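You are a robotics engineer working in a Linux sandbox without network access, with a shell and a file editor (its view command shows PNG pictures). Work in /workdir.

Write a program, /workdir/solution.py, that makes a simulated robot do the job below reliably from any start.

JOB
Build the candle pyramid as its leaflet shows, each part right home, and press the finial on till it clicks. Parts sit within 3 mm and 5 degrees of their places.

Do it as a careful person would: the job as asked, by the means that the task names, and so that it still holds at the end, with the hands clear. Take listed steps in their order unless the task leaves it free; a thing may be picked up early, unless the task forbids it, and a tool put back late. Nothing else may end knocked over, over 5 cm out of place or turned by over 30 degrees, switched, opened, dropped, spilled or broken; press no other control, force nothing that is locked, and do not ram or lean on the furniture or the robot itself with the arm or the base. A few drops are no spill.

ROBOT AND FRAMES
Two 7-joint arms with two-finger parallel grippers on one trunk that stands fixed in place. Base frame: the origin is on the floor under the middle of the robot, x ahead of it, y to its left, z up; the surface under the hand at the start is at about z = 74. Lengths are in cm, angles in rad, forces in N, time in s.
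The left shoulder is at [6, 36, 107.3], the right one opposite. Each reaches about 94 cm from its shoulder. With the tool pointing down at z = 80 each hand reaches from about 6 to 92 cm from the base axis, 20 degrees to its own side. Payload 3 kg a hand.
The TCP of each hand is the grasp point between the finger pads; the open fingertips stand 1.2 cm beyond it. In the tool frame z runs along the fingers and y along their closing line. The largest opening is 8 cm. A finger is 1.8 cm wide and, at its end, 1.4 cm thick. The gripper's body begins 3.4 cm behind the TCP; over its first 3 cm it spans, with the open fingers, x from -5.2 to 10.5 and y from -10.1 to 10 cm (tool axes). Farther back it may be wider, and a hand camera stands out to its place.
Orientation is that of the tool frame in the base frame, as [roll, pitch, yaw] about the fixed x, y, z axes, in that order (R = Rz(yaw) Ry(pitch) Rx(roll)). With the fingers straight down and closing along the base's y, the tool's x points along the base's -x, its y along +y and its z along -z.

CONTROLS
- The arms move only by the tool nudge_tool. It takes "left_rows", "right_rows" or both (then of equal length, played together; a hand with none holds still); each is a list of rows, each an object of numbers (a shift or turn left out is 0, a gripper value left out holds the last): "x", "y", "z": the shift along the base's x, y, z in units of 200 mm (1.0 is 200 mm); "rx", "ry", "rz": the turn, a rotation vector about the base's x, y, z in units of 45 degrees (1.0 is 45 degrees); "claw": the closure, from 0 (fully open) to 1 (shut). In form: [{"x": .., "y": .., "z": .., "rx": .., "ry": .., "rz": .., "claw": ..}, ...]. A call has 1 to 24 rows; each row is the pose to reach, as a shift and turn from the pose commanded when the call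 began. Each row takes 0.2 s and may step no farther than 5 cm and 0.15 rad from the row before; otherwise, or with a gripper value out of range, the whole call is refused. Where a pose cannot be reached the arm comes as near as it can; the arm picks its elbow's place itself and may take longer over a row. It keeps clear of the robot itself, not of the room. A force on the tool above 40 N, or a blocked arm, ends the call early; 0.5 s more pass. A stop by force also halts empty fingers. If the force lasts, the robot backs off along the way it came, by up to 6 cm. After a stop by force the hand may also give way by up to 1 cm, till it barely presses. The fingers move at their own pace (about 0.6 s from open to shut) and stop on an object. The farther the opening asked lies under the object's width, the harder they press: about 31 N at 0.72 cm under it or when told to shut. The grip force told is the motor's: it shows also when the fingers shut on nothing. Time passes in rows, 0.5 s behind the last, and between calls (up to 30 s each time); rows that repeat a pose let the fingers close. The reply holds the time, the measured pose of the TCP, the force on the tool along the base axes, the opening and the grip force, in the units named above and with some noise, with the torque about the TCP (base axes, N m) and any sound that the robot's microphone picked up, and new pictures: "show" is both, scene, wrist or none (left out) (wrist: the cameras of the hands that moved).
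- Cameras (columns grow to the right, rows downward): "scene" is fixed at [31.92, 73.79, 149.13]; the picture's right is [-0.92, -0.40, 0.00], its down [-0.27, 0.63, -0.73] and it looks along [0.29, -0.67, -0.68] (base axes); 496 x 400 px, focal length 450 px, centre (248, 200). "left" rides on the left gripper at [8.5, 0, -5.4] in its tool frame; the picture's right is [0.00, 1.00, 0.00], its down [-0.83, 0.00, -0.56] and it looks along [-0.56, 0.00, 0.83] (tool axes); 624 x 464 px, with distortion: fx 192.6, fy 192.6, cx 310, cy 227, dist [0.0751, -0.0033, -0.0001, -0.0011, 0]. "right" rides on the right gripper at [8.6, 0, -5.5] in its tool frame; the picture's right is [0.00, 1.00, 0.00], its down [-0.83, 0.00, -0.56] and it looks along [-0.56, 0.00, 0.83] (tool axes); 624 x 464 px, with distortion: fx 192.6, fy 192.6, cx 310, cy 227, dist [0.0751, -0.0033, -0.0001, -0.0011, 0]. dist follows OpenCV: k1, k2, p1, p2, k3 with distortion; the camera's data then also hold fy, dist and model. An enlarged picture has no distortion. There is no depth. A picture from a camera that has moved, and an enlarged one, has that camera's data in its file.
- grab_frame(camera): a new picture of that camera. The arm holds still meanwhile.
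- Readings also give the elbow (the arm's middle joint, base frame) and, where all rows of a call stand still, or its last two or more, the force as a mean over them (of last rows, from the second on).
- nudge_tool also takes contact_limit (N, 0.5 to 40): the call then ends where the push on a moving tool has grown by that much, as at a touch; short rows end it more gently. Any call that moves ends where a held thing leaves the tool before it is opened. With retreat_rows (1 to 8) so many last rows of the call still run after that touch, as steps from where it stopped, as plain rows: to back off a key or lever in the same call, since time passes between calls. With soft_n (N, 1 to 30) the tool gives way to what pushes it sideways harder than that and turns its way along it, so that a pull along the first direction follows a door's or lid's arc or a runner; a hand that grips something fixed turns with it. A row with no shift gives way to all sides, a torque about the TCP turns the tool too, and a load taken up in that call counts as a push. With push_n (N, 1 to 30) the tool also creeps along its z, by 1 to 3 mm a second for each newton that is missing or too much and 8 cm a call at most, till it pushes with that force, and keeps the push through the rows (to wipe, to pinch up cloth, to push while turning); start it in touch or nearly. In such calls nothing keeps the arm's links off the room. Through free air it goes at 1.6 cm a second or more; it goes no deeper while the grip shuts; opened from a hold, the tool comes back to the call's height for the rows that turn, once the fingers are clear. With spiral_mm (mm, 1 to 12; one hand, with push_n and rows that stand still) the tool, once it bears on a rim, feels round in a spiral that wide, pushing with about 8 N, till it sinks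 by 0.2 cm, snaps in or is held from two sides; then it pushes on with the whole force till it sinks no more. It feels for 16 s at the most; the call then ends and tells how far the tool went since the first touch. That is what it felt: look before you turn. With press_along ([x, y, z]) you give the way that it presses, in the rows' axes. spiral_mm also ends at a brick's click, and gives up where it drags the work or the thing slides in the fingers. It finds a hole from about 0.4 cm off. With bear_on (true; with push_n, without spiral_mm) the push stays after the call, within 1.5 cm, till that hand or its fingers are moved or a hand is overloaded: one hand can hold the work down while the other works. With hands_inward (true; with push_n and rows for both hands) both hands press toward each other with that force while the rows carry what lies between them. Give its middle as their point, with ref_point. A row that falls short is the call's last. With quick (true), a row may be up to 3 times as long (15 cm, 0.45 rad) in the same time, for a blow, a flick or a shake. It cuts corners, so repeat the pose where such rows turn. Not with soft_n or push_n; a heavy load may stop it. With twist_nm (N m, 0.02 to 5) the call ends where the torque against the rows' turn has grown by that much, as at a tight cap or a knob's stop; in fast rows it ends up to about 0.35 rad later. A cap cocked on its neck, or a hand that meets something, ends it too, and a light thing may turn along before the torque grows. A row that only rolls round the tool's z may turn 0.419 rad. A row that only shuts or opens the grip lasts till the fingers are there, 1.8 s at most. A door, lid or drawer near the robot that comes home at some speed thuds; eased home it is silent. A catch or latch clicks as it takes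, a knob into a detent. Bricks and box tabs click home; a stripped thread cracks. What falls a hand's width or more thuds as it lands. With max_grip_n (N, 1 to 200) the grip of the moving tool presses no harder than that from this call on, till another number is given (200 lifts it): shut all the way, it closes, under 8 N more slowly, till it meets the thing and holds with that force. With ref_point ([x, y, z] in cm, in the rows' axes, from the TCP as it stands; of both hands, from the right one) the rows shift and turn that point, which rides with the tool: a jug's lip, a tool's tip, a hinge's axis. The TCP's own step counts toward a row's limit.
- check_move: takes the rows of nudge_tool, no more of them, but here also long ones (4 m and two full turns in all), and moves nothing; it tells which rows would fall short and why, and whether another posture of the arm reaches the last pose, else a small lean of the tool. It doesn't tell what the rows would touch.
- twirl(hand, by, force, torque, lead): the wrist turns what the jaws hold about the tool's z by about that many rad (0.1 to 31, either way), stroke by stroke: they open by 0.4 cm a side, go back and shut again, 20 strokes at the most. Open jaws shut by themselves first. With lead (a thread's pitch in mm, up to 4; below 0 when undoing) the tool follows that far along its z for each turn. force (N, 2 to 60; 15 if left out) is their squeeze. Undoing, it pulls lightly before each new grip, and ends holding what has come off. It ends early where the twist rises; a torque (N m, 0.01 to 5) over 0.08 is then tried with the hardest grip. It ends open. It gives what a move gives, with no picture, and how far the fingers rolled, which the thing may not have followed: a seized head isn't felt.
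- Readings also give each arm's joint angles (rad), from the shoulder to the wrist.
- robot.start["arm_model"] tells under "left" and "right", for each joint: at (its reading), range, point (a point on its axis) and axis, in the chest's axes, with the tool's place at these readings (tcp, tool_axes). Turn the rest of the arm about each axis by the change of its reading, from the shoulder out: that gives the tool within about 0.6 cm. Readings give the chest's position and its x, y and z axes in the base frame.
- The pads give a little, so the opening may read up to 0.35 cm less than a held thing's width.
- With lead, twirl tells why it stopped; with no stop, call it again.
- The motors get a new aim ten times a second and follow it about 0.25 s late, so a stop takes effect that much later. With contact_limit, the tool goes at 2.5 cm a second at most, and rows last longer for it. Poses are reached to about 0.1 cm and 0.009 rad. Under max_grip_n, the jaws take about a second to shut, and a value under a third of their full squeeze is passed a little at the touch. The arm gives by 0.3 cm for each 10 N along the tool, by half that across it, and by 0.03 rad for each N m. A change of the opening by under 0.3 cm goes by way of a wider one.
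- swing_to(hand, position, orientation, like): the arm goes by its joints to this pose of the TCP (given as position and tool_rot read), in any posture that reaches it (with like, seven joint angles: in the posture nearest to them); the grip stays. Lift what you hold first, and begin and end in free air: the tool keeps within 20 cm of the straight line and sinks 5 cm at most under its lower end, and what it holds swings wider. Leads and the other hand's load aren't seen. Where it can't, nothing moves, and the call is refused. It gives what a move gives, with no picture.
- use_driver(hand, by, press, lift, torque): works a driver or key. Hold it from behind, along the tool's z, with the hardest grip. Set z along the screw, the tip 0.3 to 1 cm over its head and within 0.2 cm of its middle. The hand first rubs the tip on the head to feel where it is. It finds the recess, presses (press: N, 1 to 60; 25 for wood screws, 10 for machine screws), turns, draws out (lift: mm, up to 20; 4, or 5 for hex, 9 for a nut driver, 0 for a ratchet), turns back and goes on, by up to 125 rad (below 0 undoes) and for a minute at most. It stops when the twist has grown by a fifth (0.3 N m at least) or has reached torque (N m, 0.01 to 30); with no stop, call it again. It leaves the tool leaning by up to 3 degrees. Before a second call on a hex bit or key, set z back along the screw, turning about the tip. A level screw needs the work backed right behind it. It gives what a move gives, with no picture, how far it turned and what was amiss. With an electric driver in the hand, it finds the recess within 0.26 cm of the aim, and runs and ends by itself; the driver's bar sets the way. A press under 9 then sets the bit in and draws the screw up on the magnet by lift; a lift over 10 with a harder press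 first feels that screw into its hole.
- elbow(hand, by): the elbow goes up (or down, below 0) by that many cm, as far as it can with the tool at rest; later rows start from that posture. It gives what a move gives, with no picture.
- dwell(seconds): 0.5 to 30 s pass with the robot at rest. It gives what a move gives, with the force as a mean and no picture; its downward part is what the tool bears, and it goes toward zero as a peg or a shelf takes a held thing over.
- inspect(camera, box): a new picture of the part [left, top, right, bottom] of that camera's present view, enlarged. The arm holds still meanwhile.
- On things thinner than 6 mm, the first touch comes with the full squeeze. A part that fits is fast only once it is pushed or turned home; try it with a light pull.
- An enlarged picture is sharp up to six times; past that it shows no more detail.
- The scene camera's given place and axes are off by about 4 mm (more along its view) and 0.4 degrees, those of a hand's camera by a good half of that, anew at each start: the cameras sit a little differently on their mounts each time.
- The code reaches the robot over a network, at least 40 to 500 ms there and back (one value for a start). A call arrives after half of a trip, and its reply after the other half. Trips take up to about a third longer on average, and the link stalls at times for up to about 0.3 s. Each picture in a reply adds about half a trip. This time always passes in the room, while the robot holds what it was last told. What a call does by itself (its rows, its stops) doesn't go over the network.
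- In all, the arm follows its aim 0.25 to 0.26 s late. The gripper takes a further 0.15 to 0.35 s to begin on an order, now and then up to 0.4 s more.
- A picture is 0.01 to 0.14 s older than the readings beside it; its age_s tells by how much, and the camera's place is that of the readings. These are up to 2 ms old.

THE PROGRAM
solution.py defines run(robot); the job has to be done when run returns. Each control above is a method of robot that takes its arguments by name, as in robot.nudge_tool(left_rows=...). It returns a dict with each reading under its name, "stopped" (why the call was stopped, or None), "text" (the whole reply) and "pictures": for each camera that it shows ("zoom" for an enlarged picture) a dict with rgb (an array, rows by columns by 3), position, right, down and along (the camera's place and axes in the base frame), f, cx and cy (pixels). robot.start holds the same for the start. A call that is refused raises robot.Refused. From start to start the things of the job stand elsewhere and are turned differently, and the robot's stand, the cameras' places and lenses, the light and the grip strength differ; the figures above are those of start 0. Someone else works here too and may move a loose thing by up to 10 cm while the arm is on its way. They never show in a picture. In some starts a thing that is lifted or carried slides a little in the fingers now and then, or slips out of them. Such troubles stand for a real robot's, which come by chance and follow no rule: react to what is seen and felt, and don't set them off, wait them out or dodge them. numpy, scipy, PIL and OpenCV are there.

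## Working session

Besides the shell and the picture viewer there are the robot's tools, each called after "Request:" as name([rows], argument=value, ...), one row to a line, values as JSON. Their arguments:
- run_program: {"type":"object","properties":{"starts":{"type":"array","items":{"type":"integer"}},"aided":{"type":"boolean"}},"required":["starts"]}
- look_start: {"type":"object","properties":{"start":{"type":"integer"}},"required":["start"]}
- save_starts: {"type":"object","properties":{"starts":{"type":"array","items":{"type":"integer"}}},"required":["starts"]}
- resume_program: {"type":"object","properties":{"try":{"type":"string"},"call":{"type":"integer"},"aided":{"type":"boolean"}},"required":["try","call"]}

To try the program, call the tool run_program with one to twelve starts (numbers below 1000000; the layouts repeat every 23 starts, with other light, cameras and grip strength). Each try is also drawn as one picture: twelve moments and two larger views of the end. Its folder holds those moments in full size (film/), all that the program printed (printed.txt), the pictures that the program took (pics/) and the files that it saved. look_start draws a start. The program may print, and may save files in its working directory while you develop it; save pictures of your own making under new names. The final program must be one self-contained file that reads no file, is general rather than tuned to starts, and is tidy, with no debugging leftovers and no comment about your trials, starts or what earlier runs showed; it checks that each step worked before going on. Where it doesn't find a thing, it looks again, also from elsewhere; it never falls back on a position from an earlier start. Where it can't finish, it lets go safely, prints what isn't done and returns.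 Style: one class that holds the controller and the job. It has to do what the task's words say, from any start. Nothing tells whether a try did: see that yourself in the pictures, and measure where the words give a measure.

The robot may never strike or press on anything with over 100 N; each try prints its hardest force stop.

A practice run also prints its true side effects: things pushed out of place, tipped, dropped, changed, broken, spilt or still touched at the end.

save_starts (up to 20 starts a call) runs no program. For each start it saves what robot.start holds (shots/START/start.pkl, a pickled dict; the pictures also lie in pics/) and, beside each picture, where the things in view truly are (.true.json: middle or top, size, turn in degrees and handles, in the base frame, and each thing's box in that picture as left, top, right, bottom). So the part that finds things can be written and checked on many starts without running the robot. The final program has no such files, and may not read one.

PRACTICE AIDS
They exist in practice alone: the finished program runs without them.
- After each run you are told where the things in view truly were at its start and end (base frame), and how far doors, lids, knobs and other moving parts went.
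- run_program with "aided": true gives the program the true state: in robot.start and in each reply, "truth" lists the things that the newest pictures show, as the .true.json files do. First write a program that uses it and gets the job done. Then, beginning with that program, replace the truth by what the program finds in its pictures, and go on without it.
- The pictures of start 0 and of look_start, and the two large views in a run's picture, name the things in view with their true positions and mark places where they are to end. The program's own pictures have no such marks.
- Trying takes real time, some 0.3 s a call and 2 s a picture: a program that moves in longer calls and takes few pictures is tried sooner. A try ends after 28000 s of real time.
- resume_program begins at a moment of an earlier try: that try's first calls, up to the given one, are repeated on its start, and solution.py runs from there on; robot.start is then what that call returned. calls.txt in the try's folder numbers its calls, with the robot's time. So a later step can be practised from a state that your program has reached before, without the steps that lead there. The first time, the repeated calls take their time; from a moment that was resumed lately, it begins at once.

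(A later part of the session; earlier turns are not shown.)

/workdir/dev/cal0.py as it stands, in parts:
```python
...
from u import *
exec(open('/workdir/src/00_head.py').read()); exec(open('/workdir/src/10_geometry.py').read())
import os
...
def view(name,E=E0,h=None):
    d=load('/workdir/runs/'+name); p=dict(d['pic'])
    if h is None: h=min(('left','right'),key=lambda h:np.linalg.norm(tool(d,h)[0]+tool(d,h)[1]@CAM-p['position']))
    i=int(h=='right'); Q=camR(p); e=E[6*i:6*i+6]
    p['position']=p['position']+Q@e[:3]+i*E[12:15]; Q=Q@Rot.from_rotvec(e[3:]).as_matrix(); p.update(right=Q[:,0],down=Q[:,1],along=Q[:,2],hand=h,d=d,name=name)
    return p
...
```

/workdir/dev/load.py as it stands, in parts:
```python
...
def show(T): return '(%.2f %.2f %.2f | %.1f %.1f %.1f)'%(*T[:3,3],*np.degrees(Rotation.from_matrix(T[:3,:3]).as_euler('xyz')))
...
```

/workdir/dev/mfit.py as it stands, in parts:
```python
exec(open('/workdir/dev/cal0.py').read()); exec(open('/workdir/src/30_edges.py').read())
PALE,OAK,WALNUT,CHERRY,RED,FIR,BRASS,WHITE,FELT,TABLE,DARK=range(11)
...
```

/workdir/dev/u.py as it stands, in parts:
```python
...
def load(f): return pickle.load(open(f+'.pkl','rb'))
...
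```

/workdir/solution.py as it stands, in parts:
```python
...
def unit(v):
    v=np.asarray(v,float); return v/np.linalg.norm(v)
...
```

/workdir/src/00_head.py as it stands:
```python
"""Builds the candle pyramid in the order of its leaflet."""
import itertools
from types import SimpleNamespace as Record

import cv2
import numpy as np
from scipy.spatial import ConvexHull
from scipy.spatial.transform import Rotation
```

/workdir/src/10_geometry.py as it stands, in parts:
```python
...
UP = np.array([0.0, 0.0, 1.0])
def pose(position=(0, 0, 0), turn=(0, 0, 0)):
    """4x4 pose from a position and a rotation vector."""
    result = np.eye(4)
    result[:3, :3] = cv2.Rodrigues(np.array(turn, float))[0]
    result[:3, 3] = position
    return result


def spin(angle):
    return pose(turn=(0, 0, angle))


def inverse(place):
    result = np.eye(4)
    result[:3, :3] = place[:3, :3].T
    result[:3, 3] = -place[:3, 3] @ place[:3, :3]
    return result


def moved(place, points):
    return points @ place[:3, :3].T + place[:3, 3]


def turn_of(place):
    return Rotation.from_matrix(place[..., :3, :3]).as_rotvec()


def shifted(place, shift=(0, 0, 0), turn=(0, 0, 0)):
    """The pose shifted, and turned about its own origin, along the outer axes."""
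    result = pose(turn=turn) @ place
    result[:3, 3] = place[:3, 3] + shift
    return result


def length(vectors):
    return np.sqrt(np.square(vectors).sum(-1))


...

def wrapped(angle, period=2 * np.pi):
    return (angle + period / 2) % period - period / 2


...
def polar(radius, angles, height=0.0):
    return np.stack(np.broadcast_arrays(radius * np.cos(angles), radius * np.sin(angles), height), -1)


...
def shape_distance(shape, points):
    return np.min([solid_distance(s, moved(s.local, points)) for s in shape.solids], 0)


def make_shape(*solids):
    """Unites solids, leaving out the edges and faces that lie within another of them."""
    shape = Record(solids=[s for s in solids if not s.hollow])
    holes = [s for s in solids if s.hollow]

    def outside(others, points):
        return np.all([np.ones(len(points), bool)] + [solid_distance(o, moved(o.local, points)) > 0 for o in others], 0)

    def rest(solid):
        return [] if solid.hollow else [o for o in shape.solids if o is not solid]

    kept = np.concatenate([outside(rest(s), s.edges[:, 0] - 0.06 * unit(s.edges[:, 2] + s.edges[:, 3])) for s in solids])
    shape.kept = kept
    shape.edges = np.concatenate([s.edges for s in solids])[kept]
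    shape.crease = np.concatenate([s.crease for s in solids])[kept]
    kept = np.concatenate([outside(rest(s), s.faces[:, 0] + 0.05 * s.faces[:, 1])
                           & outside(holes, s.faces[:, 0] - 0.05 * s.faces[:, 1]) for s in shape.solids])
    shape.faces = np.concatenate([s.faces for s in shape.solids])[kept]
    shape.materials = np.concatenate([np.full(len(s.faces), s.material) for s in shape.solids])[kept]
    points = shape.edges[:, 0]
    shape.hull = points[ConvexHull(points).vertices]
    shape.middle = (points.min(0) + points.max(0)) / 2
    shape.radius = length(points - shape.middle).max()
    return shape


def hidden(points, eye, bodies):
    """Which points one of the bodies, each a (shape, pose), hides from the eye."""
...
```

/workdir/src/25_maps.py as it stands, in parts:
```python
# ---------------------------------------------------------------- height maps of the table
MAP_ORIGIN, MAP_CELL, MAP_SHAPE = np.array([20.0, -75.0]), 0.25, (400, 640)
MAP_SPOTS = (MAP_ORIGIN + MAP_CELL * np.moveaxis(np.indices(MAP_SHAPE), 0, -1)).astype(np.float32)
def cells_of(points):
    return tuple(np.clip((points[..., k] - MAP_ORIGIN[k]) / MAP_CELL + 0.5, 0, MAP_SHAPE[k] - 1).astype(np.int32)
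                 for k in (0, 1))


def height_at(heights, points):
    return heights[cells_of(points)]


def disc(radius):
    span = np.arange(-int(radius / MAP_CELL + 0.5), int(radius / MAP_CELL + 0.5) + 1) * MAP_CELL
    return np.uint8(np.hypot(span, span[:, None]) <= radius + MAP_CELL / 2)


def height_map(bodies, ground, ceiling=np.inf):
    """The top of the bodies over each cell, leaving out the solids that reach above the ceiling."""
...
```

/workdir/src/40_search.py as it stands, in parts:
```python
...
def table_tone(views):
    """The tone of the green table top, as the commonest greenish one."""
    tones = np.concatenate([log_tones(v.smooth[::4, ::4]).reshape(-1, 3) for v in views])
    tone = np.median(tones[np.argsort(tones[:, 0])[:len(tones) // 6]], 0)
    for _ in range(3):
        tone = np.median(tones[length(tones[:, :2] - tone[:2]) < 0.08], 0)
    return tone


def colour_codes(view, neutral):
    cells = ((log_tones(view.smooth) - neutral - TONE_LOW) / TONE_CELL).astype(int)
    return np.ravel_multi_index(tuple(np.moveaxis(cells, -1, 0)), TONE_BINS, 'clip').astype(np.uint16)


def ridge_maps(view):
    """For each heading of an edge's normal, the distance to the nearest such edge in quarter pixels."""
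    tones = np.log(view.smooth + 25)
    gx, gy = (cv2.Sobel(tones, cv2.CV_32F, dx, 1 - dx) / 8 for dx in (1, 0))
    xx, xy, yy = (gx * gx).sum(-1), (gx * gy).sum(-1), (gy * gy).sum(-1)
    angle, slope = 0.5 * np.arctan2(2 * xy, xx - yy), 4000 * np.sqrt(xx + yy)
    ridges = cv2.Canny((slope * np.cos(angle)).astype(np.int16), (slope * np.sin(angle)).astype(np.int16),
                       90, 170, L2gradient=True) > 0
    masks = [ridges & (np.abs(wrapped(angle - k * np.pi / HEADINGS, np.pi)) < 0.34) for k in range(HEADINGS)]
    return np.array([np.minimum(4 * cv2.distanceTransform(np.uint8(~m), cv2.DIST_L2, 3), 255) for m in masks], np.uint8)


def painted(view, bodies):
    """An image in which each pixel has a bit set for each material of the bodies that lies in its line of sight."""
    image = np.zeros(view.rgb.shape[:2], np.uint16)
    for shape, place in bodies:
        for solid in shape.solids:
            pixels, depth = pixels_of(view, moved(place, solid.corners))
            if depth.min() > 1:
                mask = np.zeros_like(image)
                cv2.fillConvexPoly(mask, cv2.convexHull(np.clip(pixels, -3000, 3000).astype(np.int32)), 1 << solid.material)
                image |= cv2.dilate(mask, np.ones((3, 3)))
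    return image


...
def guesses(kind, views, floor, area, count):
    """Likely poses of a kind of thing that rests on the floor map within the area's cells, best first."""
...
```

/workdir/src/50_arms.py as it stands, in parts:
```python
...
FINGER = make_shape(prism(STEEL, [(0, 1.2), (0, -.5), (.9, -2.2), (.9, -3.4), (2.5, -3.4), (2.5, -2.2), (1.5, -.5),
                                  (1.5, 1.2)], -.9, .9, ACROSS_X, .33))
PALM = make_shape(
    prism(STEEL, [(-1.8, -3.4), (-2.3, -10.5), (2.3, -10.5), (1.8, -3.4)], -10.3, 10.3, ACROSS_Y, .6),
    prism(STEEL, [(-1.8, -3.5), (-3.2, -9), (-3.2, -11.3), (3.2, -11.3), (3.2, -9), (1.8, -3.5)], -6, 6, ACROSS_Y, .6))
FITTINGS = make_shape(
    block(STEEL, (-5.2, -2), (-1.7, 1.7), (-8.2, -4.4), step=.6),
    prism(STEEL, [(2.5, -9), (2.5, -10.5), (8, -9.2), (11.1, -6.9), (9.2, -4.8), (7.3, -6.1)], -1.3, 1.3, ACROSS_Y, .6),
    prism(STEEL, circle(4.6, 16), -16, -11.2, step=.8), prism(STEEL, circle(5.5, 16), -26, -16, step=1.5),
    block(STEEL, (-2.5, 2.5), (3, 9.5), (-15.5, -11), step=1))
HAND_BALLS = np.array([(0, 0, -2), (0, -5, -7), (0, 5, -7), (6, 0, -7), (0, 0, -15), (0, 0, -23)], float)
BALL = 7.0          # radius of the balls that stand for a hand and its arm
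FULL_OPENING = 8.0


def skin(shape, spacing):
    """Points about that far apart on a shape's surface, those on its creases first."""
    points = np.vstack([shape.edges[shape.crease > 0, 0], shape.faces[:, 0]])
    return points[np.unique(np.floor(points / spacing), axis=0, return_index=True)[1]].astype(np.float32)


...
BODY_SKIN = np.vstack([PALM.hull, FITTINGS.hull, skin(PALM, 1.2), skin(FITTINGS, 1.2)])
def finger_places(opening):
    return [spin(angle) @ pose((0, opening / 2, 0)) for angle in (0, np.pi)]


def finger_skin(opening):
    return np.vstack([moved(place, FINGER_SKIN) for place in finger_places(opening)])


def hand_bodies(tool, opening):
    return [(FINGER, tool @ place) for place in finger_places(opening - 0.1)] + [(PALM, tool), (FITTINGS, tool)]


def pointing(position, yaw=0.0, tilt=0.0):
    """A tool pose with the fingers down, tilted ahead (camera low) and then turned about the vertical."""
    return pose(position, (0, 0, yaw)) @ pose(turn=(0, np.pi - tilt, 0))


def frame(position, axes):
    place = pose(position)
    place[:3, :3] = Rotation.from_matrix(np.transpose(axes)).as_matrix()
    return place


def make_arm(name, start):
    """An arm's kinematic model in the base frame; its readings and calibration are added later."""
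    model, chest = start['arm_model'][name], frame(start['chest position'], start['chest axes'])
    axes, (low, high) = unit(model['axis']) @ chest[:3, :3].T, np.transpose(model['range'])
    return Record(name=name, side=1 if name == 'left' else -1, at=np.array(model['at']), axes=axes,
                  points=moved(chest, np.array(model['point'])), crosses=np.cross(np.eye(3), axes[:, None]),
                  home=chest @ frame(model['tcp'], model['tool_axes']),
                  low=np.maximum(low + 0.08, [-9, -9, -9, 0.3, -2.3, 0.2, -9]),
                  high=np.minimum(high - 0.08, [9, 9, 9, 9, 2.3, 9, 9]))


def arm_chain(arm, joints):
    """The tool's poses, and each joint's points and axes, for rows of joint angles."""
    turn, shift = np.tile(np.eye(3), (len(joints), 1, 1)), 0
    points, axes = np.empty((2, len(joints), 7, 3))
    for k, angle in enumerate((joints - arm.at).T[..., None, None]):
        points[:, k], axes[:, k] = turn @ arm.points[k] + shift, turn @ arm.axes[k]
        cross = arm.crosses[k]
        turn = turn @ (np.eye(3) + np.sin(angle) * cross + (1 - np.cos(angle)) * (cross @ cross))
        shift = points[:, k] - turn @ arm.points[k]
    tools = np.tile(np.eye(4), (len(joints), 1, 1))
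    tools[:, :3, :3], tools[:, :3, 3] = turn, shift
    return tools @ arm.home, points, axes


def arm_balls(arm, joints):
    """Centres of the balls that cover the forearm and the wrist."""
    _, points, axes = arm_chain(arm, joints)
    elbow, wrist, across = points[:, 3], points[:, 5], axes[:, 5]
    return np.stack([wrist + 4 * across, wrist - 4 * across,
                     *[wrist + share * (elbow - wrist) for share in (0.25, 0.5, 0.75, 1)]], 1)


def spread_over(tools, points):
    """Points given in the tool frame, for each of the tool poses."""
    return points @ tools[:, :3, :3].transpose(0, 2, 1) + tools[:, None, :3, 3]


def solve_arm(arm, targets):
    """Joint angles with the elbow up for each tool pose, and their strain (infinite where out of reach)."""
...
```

```bash
cd /workdir && python - <<'E'
import re
s=open('src/10_geometry.py').read()
s=s.replace("    shape.kept = kept\n","")
s=s.replace('''def length(vectors):''','''def raised(place, height):
    return shifted(place, height * UP)


def length(vectors):''')
s=s.replace('''def wrapped(angle''','''def turn_between(a, b):
    """The angles by which two poses, or two stacks of poses, are turned against each other."""
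    return np.arccos(np.clip(((a[..., :3, :3] * b[..., :3, :3]).sum((-2, -1)) - 1) / 2, -1, 1))


def wrapped(angle''')
open('src/10_geometry.py','w').write(s)
s=open('src/00_head.py').read()
s=s.replace("import Rotation","import Rotation, Slerp")
open('src/00_head.py','w').write(s)
s=open('src/30_edges.py').read()
s=s.replace("view.rgb.shape","view.image.shape").replace("view.smooth","view.image")
open('src/30_edges.py','w').write(s)
s=open('src/40_search.py').read()
s=s.replace("view.rgb.shape","view.image.shape").replace("np.log(view.smooth + 25)","np.log(np.float32(view.image) + 25)").replace("view.smooth","view.image").replace("v.smooth","v.image")
open('src/40_search.py','w').write(s)
E
cat > src/60_plans.py <<'E'
# ---------------------------------------------------------------- the leaflet's steps, grips and routes
LEANS = np.radians([0, 12, 22, 30, 38, 46, 55, 65, 77, 90, -12, -22, -30, -38, -46, -55, -65, -77, -90])
PAD_SPOTS = [((0, 0, .35), 0), ((0, 0, .75), .4), ((.4, 0, .8), 3), ((-.4, 0, .8), 3)]    # with the cost of each
ROUND = [(spin(k * np.pi / 12), 0) for k in range(24)]
ENDS = [(np.eye(4), 0), (spin(np.pi), 0)]
FLIPPED = [(pose((0, 0, 13.69), (0, np.pi, 0)) @ turn, 0) for turn, _ in ROUND]
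ROLLED = [(pose((0, 0, .575), (angle, 0, 0)) @ pose((0, 0, -.575)), 12 * angle ** 2)
          for angle in np.radians([0, 8, -8, 16, -16, 22, -22])]


def make_step(kind, carrier, seats, depth, holds, opening, aspects=ROUND, lean=0.0):
    """Adds to a kind of part: its seats on its carrier and how deep it sinks in there; its holds as (x, z, width),
    the best first; the jaws' opening for it; the motions that leave it alike to the jaws, each with a cost; and
    the best lean of the tool."""
    vars(kind).update(carrier=carrier, seats=seats, depth=depth, holds=holds, opening=opening, lean=lean, grips=None,
                      aspects=np.array([a for a, _ in aspects]), aspect_costs=np.array([c for _, c in aspects]))
    return kind


STEPS = [
    make_step(TURNTABLE, BASE, [pose((0, 0, BASE_TOP + .19))], 2.8, [(0, 13.55, 1.2), (0, 11, 1.2), (0, 8, 1.2)], 3.2),
    make_step(TREE, TURNTABLE, PEGS[:1], 1.12, [(0, 1.58, 2.98), (0, 2.88, 2.39)], 4.4, lean=.52),
    make_step(TOADSTOOL, TURNTABLE, PEGS[1:2], 1.12, [(0, 3.25, 2.89), (0, 1.1, 2.2)], 4.4, lean=.52),
    make_step(ACORN, TURNTABLE, PEGS[2:], 1.12, [(0, 2.5, 2.76), (0, 3.7, 2.46)], 4.3, lean=.52),
    make_step(CANDLE, BASE, [pose(cup) @ pose((0, 0, .2)) for cup in CUPS], 1.4, [(0, 4.4, 1.39), (0, 3.6, 1.39)], 3),
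    make_step(PILLAR, BASE, [pose((x, 0, BASE_TOP - 1.34)) for x in (-7.8, 7.8)], 1.34,
              [(0, 11.5, 1.77), (0, 7.5, 1.79)], 3.4, ROUND + FLIPPED),
    make_step(BAR, BASE, [pose((0, 0, BASE_TOP + 11.01))], 3.3, [(4, .69, 2.4), (5, .69, 2.4)], 4, ENDS),
    make_step(HUB, TURNTABLE, [pose((0, 0, SHAFT_TOP))], 2.9, [(0, .9, 5.79)], 7.4),
    make_step(VANE, HUB, SOCKETS, 1.29, [(1.75, .575, 1.16)], 2.9, ROLLED),
    make_step(FINIAL, HUB, [pose((0, 0, HUB_TOP))], 1.1, [(0, 2.1, 2.2), (0, 1.7, 2.2)], 3.7)]


def is_round(kind):
    """Whether the part may sit on its seat turned any way about its axis."""
    return len(kind.aspects) >= len(ROUND)


def grips_of(kind):
    """The tool's poses in the part's frame at which only the pads touch it, the best first."""
    if kind.grips is None:
        points, kind.grips = skin(kind.shape, 0.3), []
        for (rank, (x, z, width)), yaw, lean, (spot, cost) in itertools.product(
                enumerate(kind.holds), (0,) if is_round(kind) else (0, np.pi), LEANS, PAD_SPOTS):
            tool = pointing((x, 0, z), yaw, lean) @ inverse(pose(spot))
            local = moved(inverse(tool), points)
            if (all(shape_distance(FINGER, moved(inverse(p), local)).min() > -0.1 for p in finger_places(width))
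                    and all(shape_distance(shape, local).min() > 0.25 for shape in (PALM, FITTINGS))):
                kind.grips.append(Record(tool=tool, width=width, cost=cost + 0.8 * rank + 1.5 * abs(lean - kind.lean)))
        kind.grips.sort(key=lambda grip: grip.cost)
    return kind.grips


def make_room(heights):
    """The heights that fingers and palm keep above at three grades of ease, and those for travel and the arm."""
    def widened(radius, margin):
        return cv2.dilate(heights, disc(radius)) + margin

    travel = widened(3, 2.5)
    return Record(fingers=[widened(.25, 0), widened(.5, .12), widened(1, .15)], travel=travel,
                  body=[widened(.75, .3), widened(1.25, .6), widened(2.25, 1)],
                  arm=cv2.dilate(travel, np.ones((21, 21))) + BALL - 2.5)


def headroom(heights, points):
    return (points[..., 2] - height_at(heights, points)).min(-1)


def ease_of(maps, tools, points):
    """How many of the maps the points keep above, for each tool pose."""
    grades = np.zeros(len(tools), int)
    for first in range(0, len(tools), 200):
        spread = spread_over(tools[first:first + 200].astype(np.float32), points)
        cells = cells_of(spread)
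        grades[first:first + 200] = sum((spread[..., 2] > heights[cells]).all(1) for heights in maps)
    return grades


def reach_costs(arms, room, tools, opening):
    """For each arm, the cost of coming down on each of the tool poses from above, and its joint angles there."""
    shape, tools = tools.shape[:-2], tools.reshape(-1, 4, 4)
    costs, joints = np.full((len(arms), len(tools)), np.inf), np.zeros((len(arms), len(tools), 7), np.float32)
    index = np.flatnonzero((tools[:, 2, 2] < 0.1) & (np.abs(tools[:, 2, 1]) < 0.55))
    ease = ease_of(room.fingers, tools[index], np.float32(finger_skin(opening)))
    index, ease = index[ease > 0], ease[ease > 0]
    ease = np.minimum(ease, ease_of(room.body, tools[index], BODY_SKIN))
    index, ease = index[ease > 0], ease[ease > 0]
    for k, arm in enumerate(arms if len(index) else ()):
        joints[k, index], strain = solve_arm(arm, tools[index])
        free = headroom(room.arm, arm_balls(arm, joints[k, index])) > 0
        costs[k, index] = np.where(free, strain + np.array([0, 5, 1.2, 0])[ease], np.inf)
    return costs.reshape(len(arms), *shape), joints.reshape(len(arms), *shape, 7)


def all_balls(arm, tools, joints):
    """Centres of the balls that cover the hand and the arm, for each tool pose."""
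    return np.concatenate([spread_over(tools, HAND_BALLS), arm_balls(arm, joints)], 1)


def ball_gaps(balls, others):
    """For each set of balls, its gap to the other balls."""
    return length(balls[:, :, None] - others.reshape(-1, 3)).min((1, 2)) - 2 * BALL


def routes(arm, target, points, room, low):
    """Ways from the tool's pose to above the target, straight and bowed, that keep its points over the things."""
    start, share = arm.tool, np.linspace(0, 1, 30)
    ends = solve_arm(arm, np.array([start, target]))[0]
    ends[0, 6] = arm.joints[6] + wrapped(ends[0, 6] - arm.joints[6])
    tools = arm_chain(arm, ends[0] + share[:, None] * (ends[1] - ends[0]))[0]
    errors = turn_of(np.array([start @ inverse(tools[0]), target @ inverse(tools[-1])]))
    tools[:, :3, :3] = Rotation.from_rotvec(np.c_[1 - share, share] @ errors).as_matrix() @ tools[:, :3, :3]
    way = target[:3, 3] - start[:3, 3]
    for bow in (0, .2, -.2, .4, -.4, .6, -.6):
        path = tools.copy()
        path[:, :3, 3] = start[:3, 3] + np.outer(share, way) + np.outer(np.sin(np.pi * share), bow * np.cross(UP, way))
        if low:
            path[:-1, 2, 3] = min(start[2, 3], target[2, 3])
        needed = path[:, 2, 3] - np.minimum(headroom(room.travel, spread_over(path, points)) - 2 * (not low), 0)
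        needed[1:-1] = np.max([needed[:-2], needed[1:-1], needed[2:]], 0)
        path[:, 2, 3] = np.minimum(np.maximum.accumulate(needed), np.maximum.accumulate(needed[::-1])[::-1])
        yield path


def paced(path, pace):
    """Poses along a path, each at most the pace (cm) and an eighth of a radian from the one before."""
    spans = np.maximum(length(np.diff(path[:, :3, 3], axis=0)) / pace, turn_between(path[1:], path[:-1]) / 0.125)
    times = np.r_[0, np.cumsum(spans + 1e-6)]
    steps = np.linspace(0, times[-1], int(times[-1]) + 2)[1:]
    poses = np.tile(np.eye(4), (len(steps), 1, 1))
    poses[:, :3, :3] = Slerp(times, Rotation.from_matrix(path[:, :3, :3]))(steps).as_matrix()
    poses[:, :3, 3] = np.transpose([np.interp(steps, times, path[:, k, 3]) for k in range(3)])
    return poses


def viewpoints(point, distances, elevations):
    """Tool poses from which the hand's camera sees the point clear of the fingers."""
    tools = []
    for distance, elevation, azimuth, (dip, swerve) in itertools.product(
            distances, np.radians(elevations), np.arange(16) * np.pi / 8, [(.2, 0), (.5, 0), (.25, .5), (.25, -.5)]):
        tool = pointing(point + distance * polar(np.cos(elevation), azimuth, np.sin(elevation)),
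                        azimuth + np.pi + swerve, CAMERA_PITCH + dip - elevation)
        tools.append(tool @ pose(-CAMERA))
    return np.array(tools)


E
python - <<'E'
s=open('/workdir/src/50_arms.py').read()
s=s.replace("FULL_OPENING = 8.0\n","FULL_OPENING = 8.0\nCAMERA, CAMERA_PITCH = np.array([8.5, 0, -5.4]), 0.98    # its place on the hand, and its dip with the fingers down\n")
s=s.rstrip('\n')+'\n\n\n'
open('/workdir/src/50_arms.py','w').write(s)
for f in('20_parts','25_maps','40_search'):
    s=open(f'/workdir/src/{f}.py').read().rstrip('\n')+'\n\n\n'; open(f'/workdir/src/{f}.py','w').write(s)
E
cat > /tmp/t.py <<'E'
exec(open('/workdir/dev/load.py').read())
for k in STEPS:
    t=time.process_time(); g=grips_of(k); print(k.name,len(g),'%.2f s'%(time.process_time()-t),[show(x.tool) for x in g[:2]])
    print('   leans',sorted({round(np.degrees(np.arctan2(-x.tool[2,0],-x.tool[2,2]))) for x in g}))
h=np.full(MAP_SHAPE,74,np.float32); t=time.process_time(); make_room(h); print(time.process_time()-t)
E
python /tmp/t.py
```

```text
turntable 165 0.37 s ['(-0.00 0.00 13.90 | 180.0 0.0 180.0)', '(-0.07 0.00 13.89 | 180.0 12.0 180.0)']
   leans [-90, -77, -65, -55, -46, -38, -30, -22, -12, 0, 12, 22, 30, 38, 46, 55, 65, 77, 90]
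fir tree 132 0.11 s ['(-0.17 0.00 1.88 | 180.0 30.0 180.0)', '(-0.22 0.00 1.86 | 180.0 38.0 180.0)']
   leans [-90, -77, -65, -55, -46, -38, -30, -22, -12, 0, 12, 22, 30, 38, 46, 55, 65, 77, 90]
toadstool 148 0.11 s ['(-0.17 0.00 3.55 | 180.0 30.0 180.0)', '(-0.13 0.00 3.57 | 180.0 22.0 180.0)']
   leans [-90, -77, -65, -55, -46, -38, -30, -22, -12, 0, 12, 22, 30, 38, 46, 55, 65, 77, 90]
acorn 131 0.11 s ['(-0.17 0.00 2.80 | 180.0 30.0 180.0)', '(-0.13 0.00 2.82 | 180.0 22.0 180.0)']
   leans [-90, -77, -65, -55, -46, -38, -30, -22, -12, 0, 12, 22, 30, 38, 46, 55, 65, 77, 90]
candle 152 0.11 s ['(-0.00 0.00 4.75 | 180.0 0.0 180.0)', '(-0.07 0.00 4.74 | 180.0 12.0 180.0)']
   leans [-90, -77, -65, -55, -46, -38, -30, -22, -12, 0, 12, 22, 30, 38, 46, 55, 65, 77, 90]
pillar 117 0.13 s ['(-0.00 0.00 11.85 | 180.0 0.0 180.0)', '(-0.07 0.00 11.84 | 180.0 12.0 180.0)']
   leans [-90, -77, -65, -55, -46, -38, -30, -22, -12, 0, 12, 22, 30, 38, 46, 55, 65, 77, 90]
bridge bar 142 0.31 s ['(4.00 0.00 1.04 | 180.0 0.0 180.0)', '(4.00 -0.00 1.04 | 180.0 0.0 -0.0)']
   leans [-55, -46, -38, -30, -22, -12, 0, 12, 22, 30, 38, 46, 55]
hub 76 0.08 s ['(-0.00 0.00 1.25 | 180.0 0.0 180.0)', '(-0.07 0.00 1.24 | 180.0 12.0 180.0)']
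   leans [-90, -77, -65, -55, -46, -38, -30, -22, -12, 0, 12, 22, 30, 38, 46, 55, 65, 77, 90]
vane 113 0.13 s ['(1.75 0.00 0.92 | 180.0 0.0 180.0)', '(1.75 -0.00 0.92 | 180.0 0.0 -0.0)']
   leans [-90, -77, -65, -55, -46, -38, -30, -22, -12, 0, 12, 22, 30, 38, 46, 55, 65, 77, 90]
finial 152 0.11 s ['(-0.00 0.00 2.45 | 180.0 0.0 180.0)', '(-0.07 0.00 2.44 | 180.0 12.0 180.0)']
   leans [-90, -77, -65, -55, -46, -38, -30, -22, -12, 0, 12, 22, 30, 38, 46, 55, 65, 77, 90]
0.02624545100000031
```

```bash
cd /workdir && cat > src/80_builder.py <<'E'
# ---------------------------------------------------------------- the controller and the job
class Builder:
    """Moves the arms, keeps track of the things on the table and builds the pyramid."""

    def __init__(self, robot):
        self.robot = robot
        self.arms = [make_arm(name, robot.start) for name in ('left', 'right')]
        self.things, self.surveys = [], 0
        self.ground, self.table = TABLE_HEIGHT, np.ones(MAP_SHAPE, bool)
        self.clutter = np.full(MAP_SHAPE, TABLE_HEIGHT + 20, np.float32)
        self.read(robot.start)

    # ------------------------------------------------------------ what is known
    def other(self, arm):
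        return self.arms[arm is self.arms[0]]

    def all_of(self, *kinds):
        return [thing for thing in self.things if any(thing.kind is kind for kind in kinds)]

    def bodies(self, *without):
        return [(thing.kind.shape, thing.place) for thing in self.things if not any(thing is w for w in without)]

    def heights(self, *without):
        """The height map of all that isn't held."""
        return np.maximum(self.clutter, height_map(self.bodies(*without, *[a.load for a in self.arms]), self.ground))

    def room(self, *without):
        return make_room(self.heights(*without))

    # ------------------------------------------------------------ moving
    def read(self, reply):
        for arm in self.arms:
            arm.reading = pose(reply[f'{arm.name}_position'])
            arm.reading[:3, :3] = Rotation.from_euler('xyz', reply[f'{arm.name}_tool_rot']).as_matrix()
            arm.tool = shifted(arm.reading, arm.bias + arm.shift)
            arm.joints, arm.opening = np.array(reply[f'{arm.name}_joint angles']), reply[f'{arm.name}_width']
            if arm.load:
                arm.load.place = arm.tool @ inverse(arm.grip.tool)
        return reply

    def nudge(self, arm, poses, opening=None, **options):
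        """One call that leads the tool through the poses."""
        shifts, turns = (poses[:, :3, 3] - arm.tool[:3, 3]) / 20, turn_of(poses @ inverse(arm.tool)) / (np.pi / 4)
        claw = {} if opening is None else {'claw': 1 - opening / FULL_OPENING}
        rows = [dict(zip(('x', 'y', 'z', 'rx', 'ry', 'rz'), row), **claw) for row in np.c_[shifts, turns].tolist()]
        reply = self.read(self.robot.nudge_tool(**{f'{arm.name}_rows': rows}, **options))
        if arm.load and arm.opening < 0.5 * arm.grip.width:
            thing, arm.load = arm.load, None
            self.things = [t for t in self.things if t is not thing]
            raise RuntimeError(f'the {thing.kind.name} slipped out of the fingers')
        return reply

    def follow(self, arm, poses, opening=None, **options):
        """Leads the tool through any number of poses; tells whether a touch that was asked for ended the move."""
        while len(poses):
            poses = np.concatenate([paced(np.array([arm.tool, poses[0]]), 4.5), poses[1:]])
            rows, poses = poses[:24], poses[24:]
            if self.nudge(arm, rows, opening, **options)['stopped']:
                if 'contact_limit' in options:
                    return True
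                raise RuntimeError(f'the {arm.name} arm was stopped on its way')
            if length(arm.tool[:3, 3] - rows[-1, :3, 3]) > 2.5 or turn_between(arm.tool, rows[-1]) > 0.25:
                raise RuntimeError(f'the {arm.name} arm fell short of its aim')
        return False

    def move(self, arm, target, pace, opening=None, **options):
        return self.follow(arm, paced(np.array([arm.tool, target]), pace), opening, **options)

    def balls(self, arm):
        return all_balls(arm, arm.tool[None], arm.joints[None])

    def travel(self, arm, target, opening=None, ask_way=True):
        """Takes the tool over the things to the target, or to as near above it as leaves room all round."""
        room, other = self.room(), self.other(arm)
        points = np.vstack([finger_skin(max(arm.opening, opening or 0)), BODY_SKIN])
        if arm.load:
            points = np.vstack([points, moved(inverse(arm.grip.tool), skin(arm.load.kind.shape, 0.8))])
        ways = []
        for path in routes(arm, target, points, room, low=bool(arm.load)):
            joints, strain = solve_arm(arm, path)
            balls = all_balls(arm, path, joints)
            gaps = ball_gaps(balls, self.balls(other))
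            blocked = gaps.min() < min(1.5, gaps[0] - 0.5)
            cost = length(np.diff(path[:, :3, 3], axis=0)).sum() / 15 + np.minimum(strain, 30).mean() + 4 * blocked
            cost += np.sum(headroom(room.arm, balls[:, len(HAND_BALLS):]) < 0)
            if arm.load:
                spots = path[:, :3, 3]
                cost += np.mean(spots[:, 2]) / 3 + 8 * np.mean(~height_at(self.table, spots))
                cost += 8 * np.mean(length(spots[:, :2] - self.all_of(BASE)[0].place[:2, 3]) < 13)
            ways.append(Record(cost=cost, path=path, blocked=blocked, joints=joints[-1]))
        way = min(ways, key=lambda w: w.cost)
        if way.blocked and ask_way:
            self.park(other)
            return self.travel(arm, target, opening, False)
        self.follow(arm, paced(np.concatenate([[arm.tool], way.path]), 2.6 if arm.load else 3.5), opening)
        if abs(arm.joints[2] - way.joints[2]) > 0.9:
            self.read(self.robot.elbow(hand=arm.name, by=30))

    def park(self, arm):
        self.travel(arm, pointing((46, 42 * arm.side, self.ground + 32)), ask_way=False)

    # ------------------------------------------------------------ looking
    def snap(self, arm, point, radius):
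        """An enlarged picture of the ball round the point from the arm's camera."""
        lens = arm.lens
        local = moved(inverse(arm.tool @ lens.mount), point)
        depth = max(local[2], 1)
        rays = np.clip(local[:2] / depth + np.outer([-1, 1], lens.size / lens.size[1] * radius / depth), -1.6, 1.6)
        squares = np.square(rays.mean(0)).sum()
        corners = lens.centre + lens.f * rays * (1 + lens.dist[0] * squares + lens.dist[1] * squares ** 2)
        half = np.maximum(np.ptp(corners, axis=0), lens.size / 6) / 2
        box = np.clip(corners.mean(0), 20, lens.size - 20) + np.outer([-1, 1], half)
        reply = self.robot.inspect(camera=arm.name, box=np.clip(box, 0, lens.size).astype(int).ravel().tolist())
        picture = reply['pictures']['zoom']
        view = Record(arm=arm, reading=arm.reading, given=camera_pose(picture), f=picture['f'], codes=None, ridges=None,
                      centre=np.array([picture['cx'], picture['cy']]),
                      image=cv2.GaussianBlur(np.uint8(picture['rgb']), (0, 0), 0.8),
                      hands=[body for a in self.arms for body in hand_bodies(a.tool, a.opening)])
        view.place = shifted(view.given @ arm.correction, arm.shift)
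        return view

    def overview(self):
        """Pictures of the whole table from above; each survey takes them from other places."""
        views, swerve = [], (0, -0.9, 0.9)[self.surveys % 3]
        self.surveys += 1
        for arm in self.arms:
            for x, y in (54, 16), (80, 14), (78, 42), (54, 46):
                spot = np.array([x + 3 * swerve, y * arm.side - 4 * swerve, self.ground])
                self.travel(arm, pointing(spot + 33 * UP, swerve * arm.side), None if arm.load else FULL_OPENING)
                views.append(self.snap(arm, spot + 3 * UP, 19))
        return views

    def take_post(self, arm, point, eyes, keep_off, sights=np.zeros((0, 3)), bodies=()):
        """Brings the arm's camera to where it sees the point across the other eyes' lines of sight, with little
        of the sights hidden by the bodies, and stays clear of the balls; tells whether there is such a place."""
        room, points = self.room(), np.vstack([finger_skin(FULL_OPENING), BODY_SKIN])
        tools = np.concatenate([[arm.tool], viewpoints(point, (25, 34), (20, 34, 50))])
        joints, costs = solve_arm(arm, tools)
        balls, cameras = all_balls(arm, tools, joints), tools @ arm.lens.mount
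        gaps, lines = ball_gaps(balls, keep_off), point - cameras[:, :3, 3]
        rays = np.einsum('ni,nij->nj', unit(lines), cameras[:, :3, :3])
        costs += 3 * np.square(unit(lines) @ unit(point - np.array(eyes)).T).max(1) + length(lines) / 15
        costs += 3 * np.square(np.maximum(0, 1 - gaps / 14)) + 0.25 * np.abs(joints - arm.joints).max(1)
        costs[1:] += 0.7
        costs[(gaps < 3) | (rays[:, 2] < 0.72) | (rays[:, 1] > 0.1) | (rays[:, 1] < -0.55)
              | (headroom(room.travel, spread_over(tools, points)) < 0)
              | (headroom(room.arm, balls[:, len(HAND_BALLS):]) < 0)] = np.inf
        best, least = None, np.inf
        for k in np.argsort(costs)[:40]:
            if costs[k] < least:
                cost = costs[k] + 5 * hidden(sights, cameras[k, :3, 3], bodies).sum() / max(len(sights), 1)
                best, least = (k, cost) if cost < least else (best, least)
        if best:
            self.travel(arm, tools[best], FULL_OPENING)
        return best is not None
E
python - <<'E'
s=open('/workdir/src/50_arms.py').read()
old=s[s.index("def make_arm"):s.index("def arm_chain")]
new='''def camera_pose(picture):
    return frame(picture['position'], [picture[axis] for axis in ('right', 'down', 'along')])


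def make_arm(name, start):
    """An arm's kinematic model in the base frame and its camera, yet to be calibrated."""
    model, chest = start['arm_model'][name], frame(start['chest position'], start['chest axes'])
    axes, (low, high) = unit(model['axis']) @ chest[:3, :3].T, np.transpose(model['range'])
    picture = start['pictures'][name]
    lens = Record(f=picture['f'], centre=np.array([picture['cx'], picture['cy']]), dist=picture['dist'],
                  size=np.array(np.shape(picture['rgb'])[1::-1]),
                  mount=inverse(tool_pose(name, start)) @ camera_pose(picture))
    return Record(name=name, side=1 if name == 'left' else -1, at=np.array(model['at']), axes=axes,
                  points=moved(chest, np.array(model['point'])), crosses=np.cross(np.eye(3), axes[:, None]),
                  home=chest @ frame(model['tcp'], model['tool_axes']),
                  low=np.maximum(low + 0.08, [-9, -9, -9, 0.3, -2.3, 0.2, -9]),
                  high=np.minimum(high - 0.08, [9, 9, 9, 9, 2.3, 9, 9]),
                  lens=lens, correction=np.eye(4), shift=np.zeros(3), bias=np.zeros(3), tone=None, load=None, grip=None)


'''
s=s.replace(old,'''def tool_pose(name, reply):
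    return pose(reply[f'{name}_position'], Rotation.from_euler('xyz', reply[f'{name}_tool_rot']).as_rotvec())


'''+new)
open('/workdir/src/50_arms.py','w').write(s)
s=open('/workdir/src/80_builder.py').read()
s=s.replace('''            arm.reading = pose(reply[f'{arm.name}_position'])
            arm.reading[:3, :3] = Rotation.from_euler('xyz', reply[f'{arm.name}_tool_rot']).as_matrix()
''','''            arm.reading = tool_pose(arm.name, reply)
''')
open('/workdir/src/80_builder.py','w').write(s)
s=open('/workdir/src/25_maps.py').read()
s=s.replace("MAP_ORIGIN, MAP_CELL, MAP_SHAPE =","TABLE_HEIGHT = 74.0\nMAP_ORIGIN, MAP_CELL, MAP_SHAPE =",1)
open('/workdir/src/25_maps.py','w').write(s)
E
cat > dev/build.sh <<'E'
#!/bin/bash
# build.sh [dev-tail ...] : concatenates src (and dev tails) into solution.py
cd /workdir; cat src/*.py "$@" > solution.py; python -c "import ast;ast.parse(open('solution.py').read())" && wc -l solution.py
E
chmod +x dev/build.sh
cat > dev/tail_survey.py <<'E'


import pickle, time
def dump_view(v):
    return dict(arm=v.arm.name,reading=v.reading,given=v.given,f=v.f,centre=v.centre,png=cv2.imencode('.png',v.image)[1],hands=[(0 if s is FINGER else 1 if s is PALM else 2,p) for s,p in v.hands])
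def run(robot):
    b=Builder(robot); views=b.overview()
    # rough base: darkest reddish blob
    for a in b.arms: a.tone=table_tone([v for v in views if v.arm is a])
    for v in views:
        v.codes=colour_codes(v,v.arm.tone); v.ridges=ridge_maps(v); v.clear=painted(v,v.hands)==0; v.clear[[0,-1]]=v.clear[:,[0,-1]]=False; v.claimed=np.zeros(v.clear.shape,np.uint16)
    area=(abs(MAP_SPOTS[...,0]-68)<25)&(abs(MAP_SPOTS[...,1]-5)<30)
    T=guesses(BASE,views,np.full(MAP_SHAPE,74,np.float32),area,6)[0]; p=T[:3,3]+3*UP
    b.clutter[MAP_SPOTS[...,0]>86]=104
    eyes=[p+40*UP]
    for a in b.arms:
        for k in range(2):
            ok=b.take_post(a,p,eyes,b.balls(b.other(a))); eyes.append((a.tool@a.lens.mount)[:3,3]); views.append(b.snap(a,p,11))
            print(a.name,ok,np.round(eyes[-1]-p),np.round(a.joints,1),end='; ')
        b.park(a)
    # leaflet
    a=b.arms[1]; b.travel(a,pointing((62,-20,104),0,.5)); views.append(b.snap(a,np.array([92,-20,87.]),24))
    pickle.dump(dict(views=[dump_view(v) for v in views],start={k:v for k,v in robot.start.items()}),open('survey.pkl','wb'))
    # small corrections
    out=[]
    for tgt in (pointing((60,-10,100),.5,.3),pointing((70,-20,101),-.5,0)):
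        b.travel(a,tgt); e=[]
        for k in range(4):
            e.append(np.round(10*(a.tool[:3,3]-tgt[:3,3]),1).tolist()+[round(1000*turn_between(a.tool,tgt))]); b.nudge(a,np.array([tgt]*2))
        b.move(a,raised(tgt,-2),.15,contact_limit=4); e.append(np.round(10*(a.tool[:3,3]-tgt[:3,3]),1).tolist())
        out.append(e)
    print(str(out).replace(' ',''),'cpu %.0f'%time.process_time())
E
dev/build.sh dev/tail_survey.py
cat > dev/mock0.py <<'E'
exec(open('/workdir/solution.py').read())
class Fake:
    Refused=ValueError
    def __init__(s): s.start=pickle.load(open('/workdir/shots/0/start.pkl','rb')); s.r=dict(s.start); s.arms={h:make_arm(h,s.start) for h in('left','right')}
    def nudge_tool(s,left_rows=None,right_rows=None,**k):
        h='left' if left_rows else 'right'; rows=left_rows or right_rows; T=tool_pose(h,s.r); last=T; assert len(rows)<=24
        for r in rows:
            N=shifted(T,20*np.array([r['x'],r['y'],r['z']]),np.pi/4*np.array([r['rx'],r['ry'],r['rz']])); assert length(N[:3,3]-last[:3,3])<=5 and turn_between(N,last)<=.15; last=N
        s.r[h+'_position']=N[:3,3]; s.r[h+'_tool_rot']=Rotation.from_matrix(N[:3,:3]).as_euler('xyz'); s.r[h+'_joint angles']=solve_arm(s.arms[h],N[None])[0][0]; print(h,len(rows),np.round(N[:3,3],1)); return s.r
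    def inspect(s,camera,box):
        print(box); d=pickle.load(open('/workdir/runs/010_start0/s1.pkl','rb')); return {'pictures':{'zoom':d['pic']}}
os=__import__('os'); os.chdir('/tmp'); run(Fake())
E
python dev/mock0.py
```

```text
1166 solution.py
left 2 [ 54.  16. 107.]
[163, 45, 455, 262]
left 8 [ 80.  14. 107.]
[163, 45, 455, 262]
left 9 [ 78.  42. 107.]
[163, 45, 455, 262]
left 7 [ 54.  46. 107.]
[163, 45, 455, 262]
right 5 [ 54. -16. 107.]
[164, 45, 455, 262]
right 8 [ 80. -14. 107.]
[164, 45, 455, 262]
right 9 [ 78. -42. 107.]
[164, 45, 455, 262]
right 7 [ 54. -46. 107.]
[164, 45, 455, 262]
[59, 158, 207, 268]
left True [-21.  35.  35.] [-0.1 -0.2 -0.1  2.3 -0.   1.  -0.2]; left 11 [ 53.9  10.7 100.5]
[223, 123, 395, 251]
left True [-22.   0.  26.] [ 0.4 -0.   0.1  2.4 -0.3  0.5  0.7]; left 10 [ 46.  42. 106.]
right 14 [ 61.4  -0.5 100.5]
[224, 123, 395, 250]
right True [ -8. -20.  26.] [ 0.5  0.3  0.1  1.9  0.2  0.7 -0.8]; [224, 123, 395, 250]
right True [ -8. -20.  26.] [ 0.5  0.3  0.1  1.9  0.2  0.7 -0.8]; right 13 [ 46. -42. 106.]
right 8 [ 62. -20. 104.]
[167, 133, 451, 344]
right 5 [ 60. -10. 100.]
right 2 [ 60. -10. 100.]
right 2 [ 60. -10. 100.]
right 2 [ 60. -10. 100.]
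right 2 [ 60. -10. 100.]
right 14 [ 60. -10.  98.]
right 9 [ 70. -20. 101.]
right 2 [ 70. -20. 101.]
right 2 [ 70. -20. 101.]
right 2 [ 70. -20. 101.]
right 2 [ 70. -20. 101.]
right 14 [ 70. -20.  99.]
[[[0.0,0.0,0.0,0],[0.0,0.0,0.0,0],[0.0,0.0,0.0,0],[0.0,0.0,0.0,0],[0.0,0.0,-20.0]],[[0.0,0.0,0.0,0],[0.0,0.0,0.0,0],[0.0,0.0,0.0,0],[0.0,0.0,0.0,0],[0.0,0.0,-20.0]]] cpu 7
```

```bash
cd /workdir && sed -i 's/spot + 3 \* UP, 19/spot + 3 * UP, 22/; s/costs += 3 \* np.square(unit(lines) @ unit(point - np.array(eyes)).T).max(1)/costs += 3 * ((unit(lines) @ unit(point - np.array(eyes)).T) ** 4).sum(1)/' src/80_builder.py && dev/build.sh dev/tail_survey.py
```

```text
1166 solution.py
```

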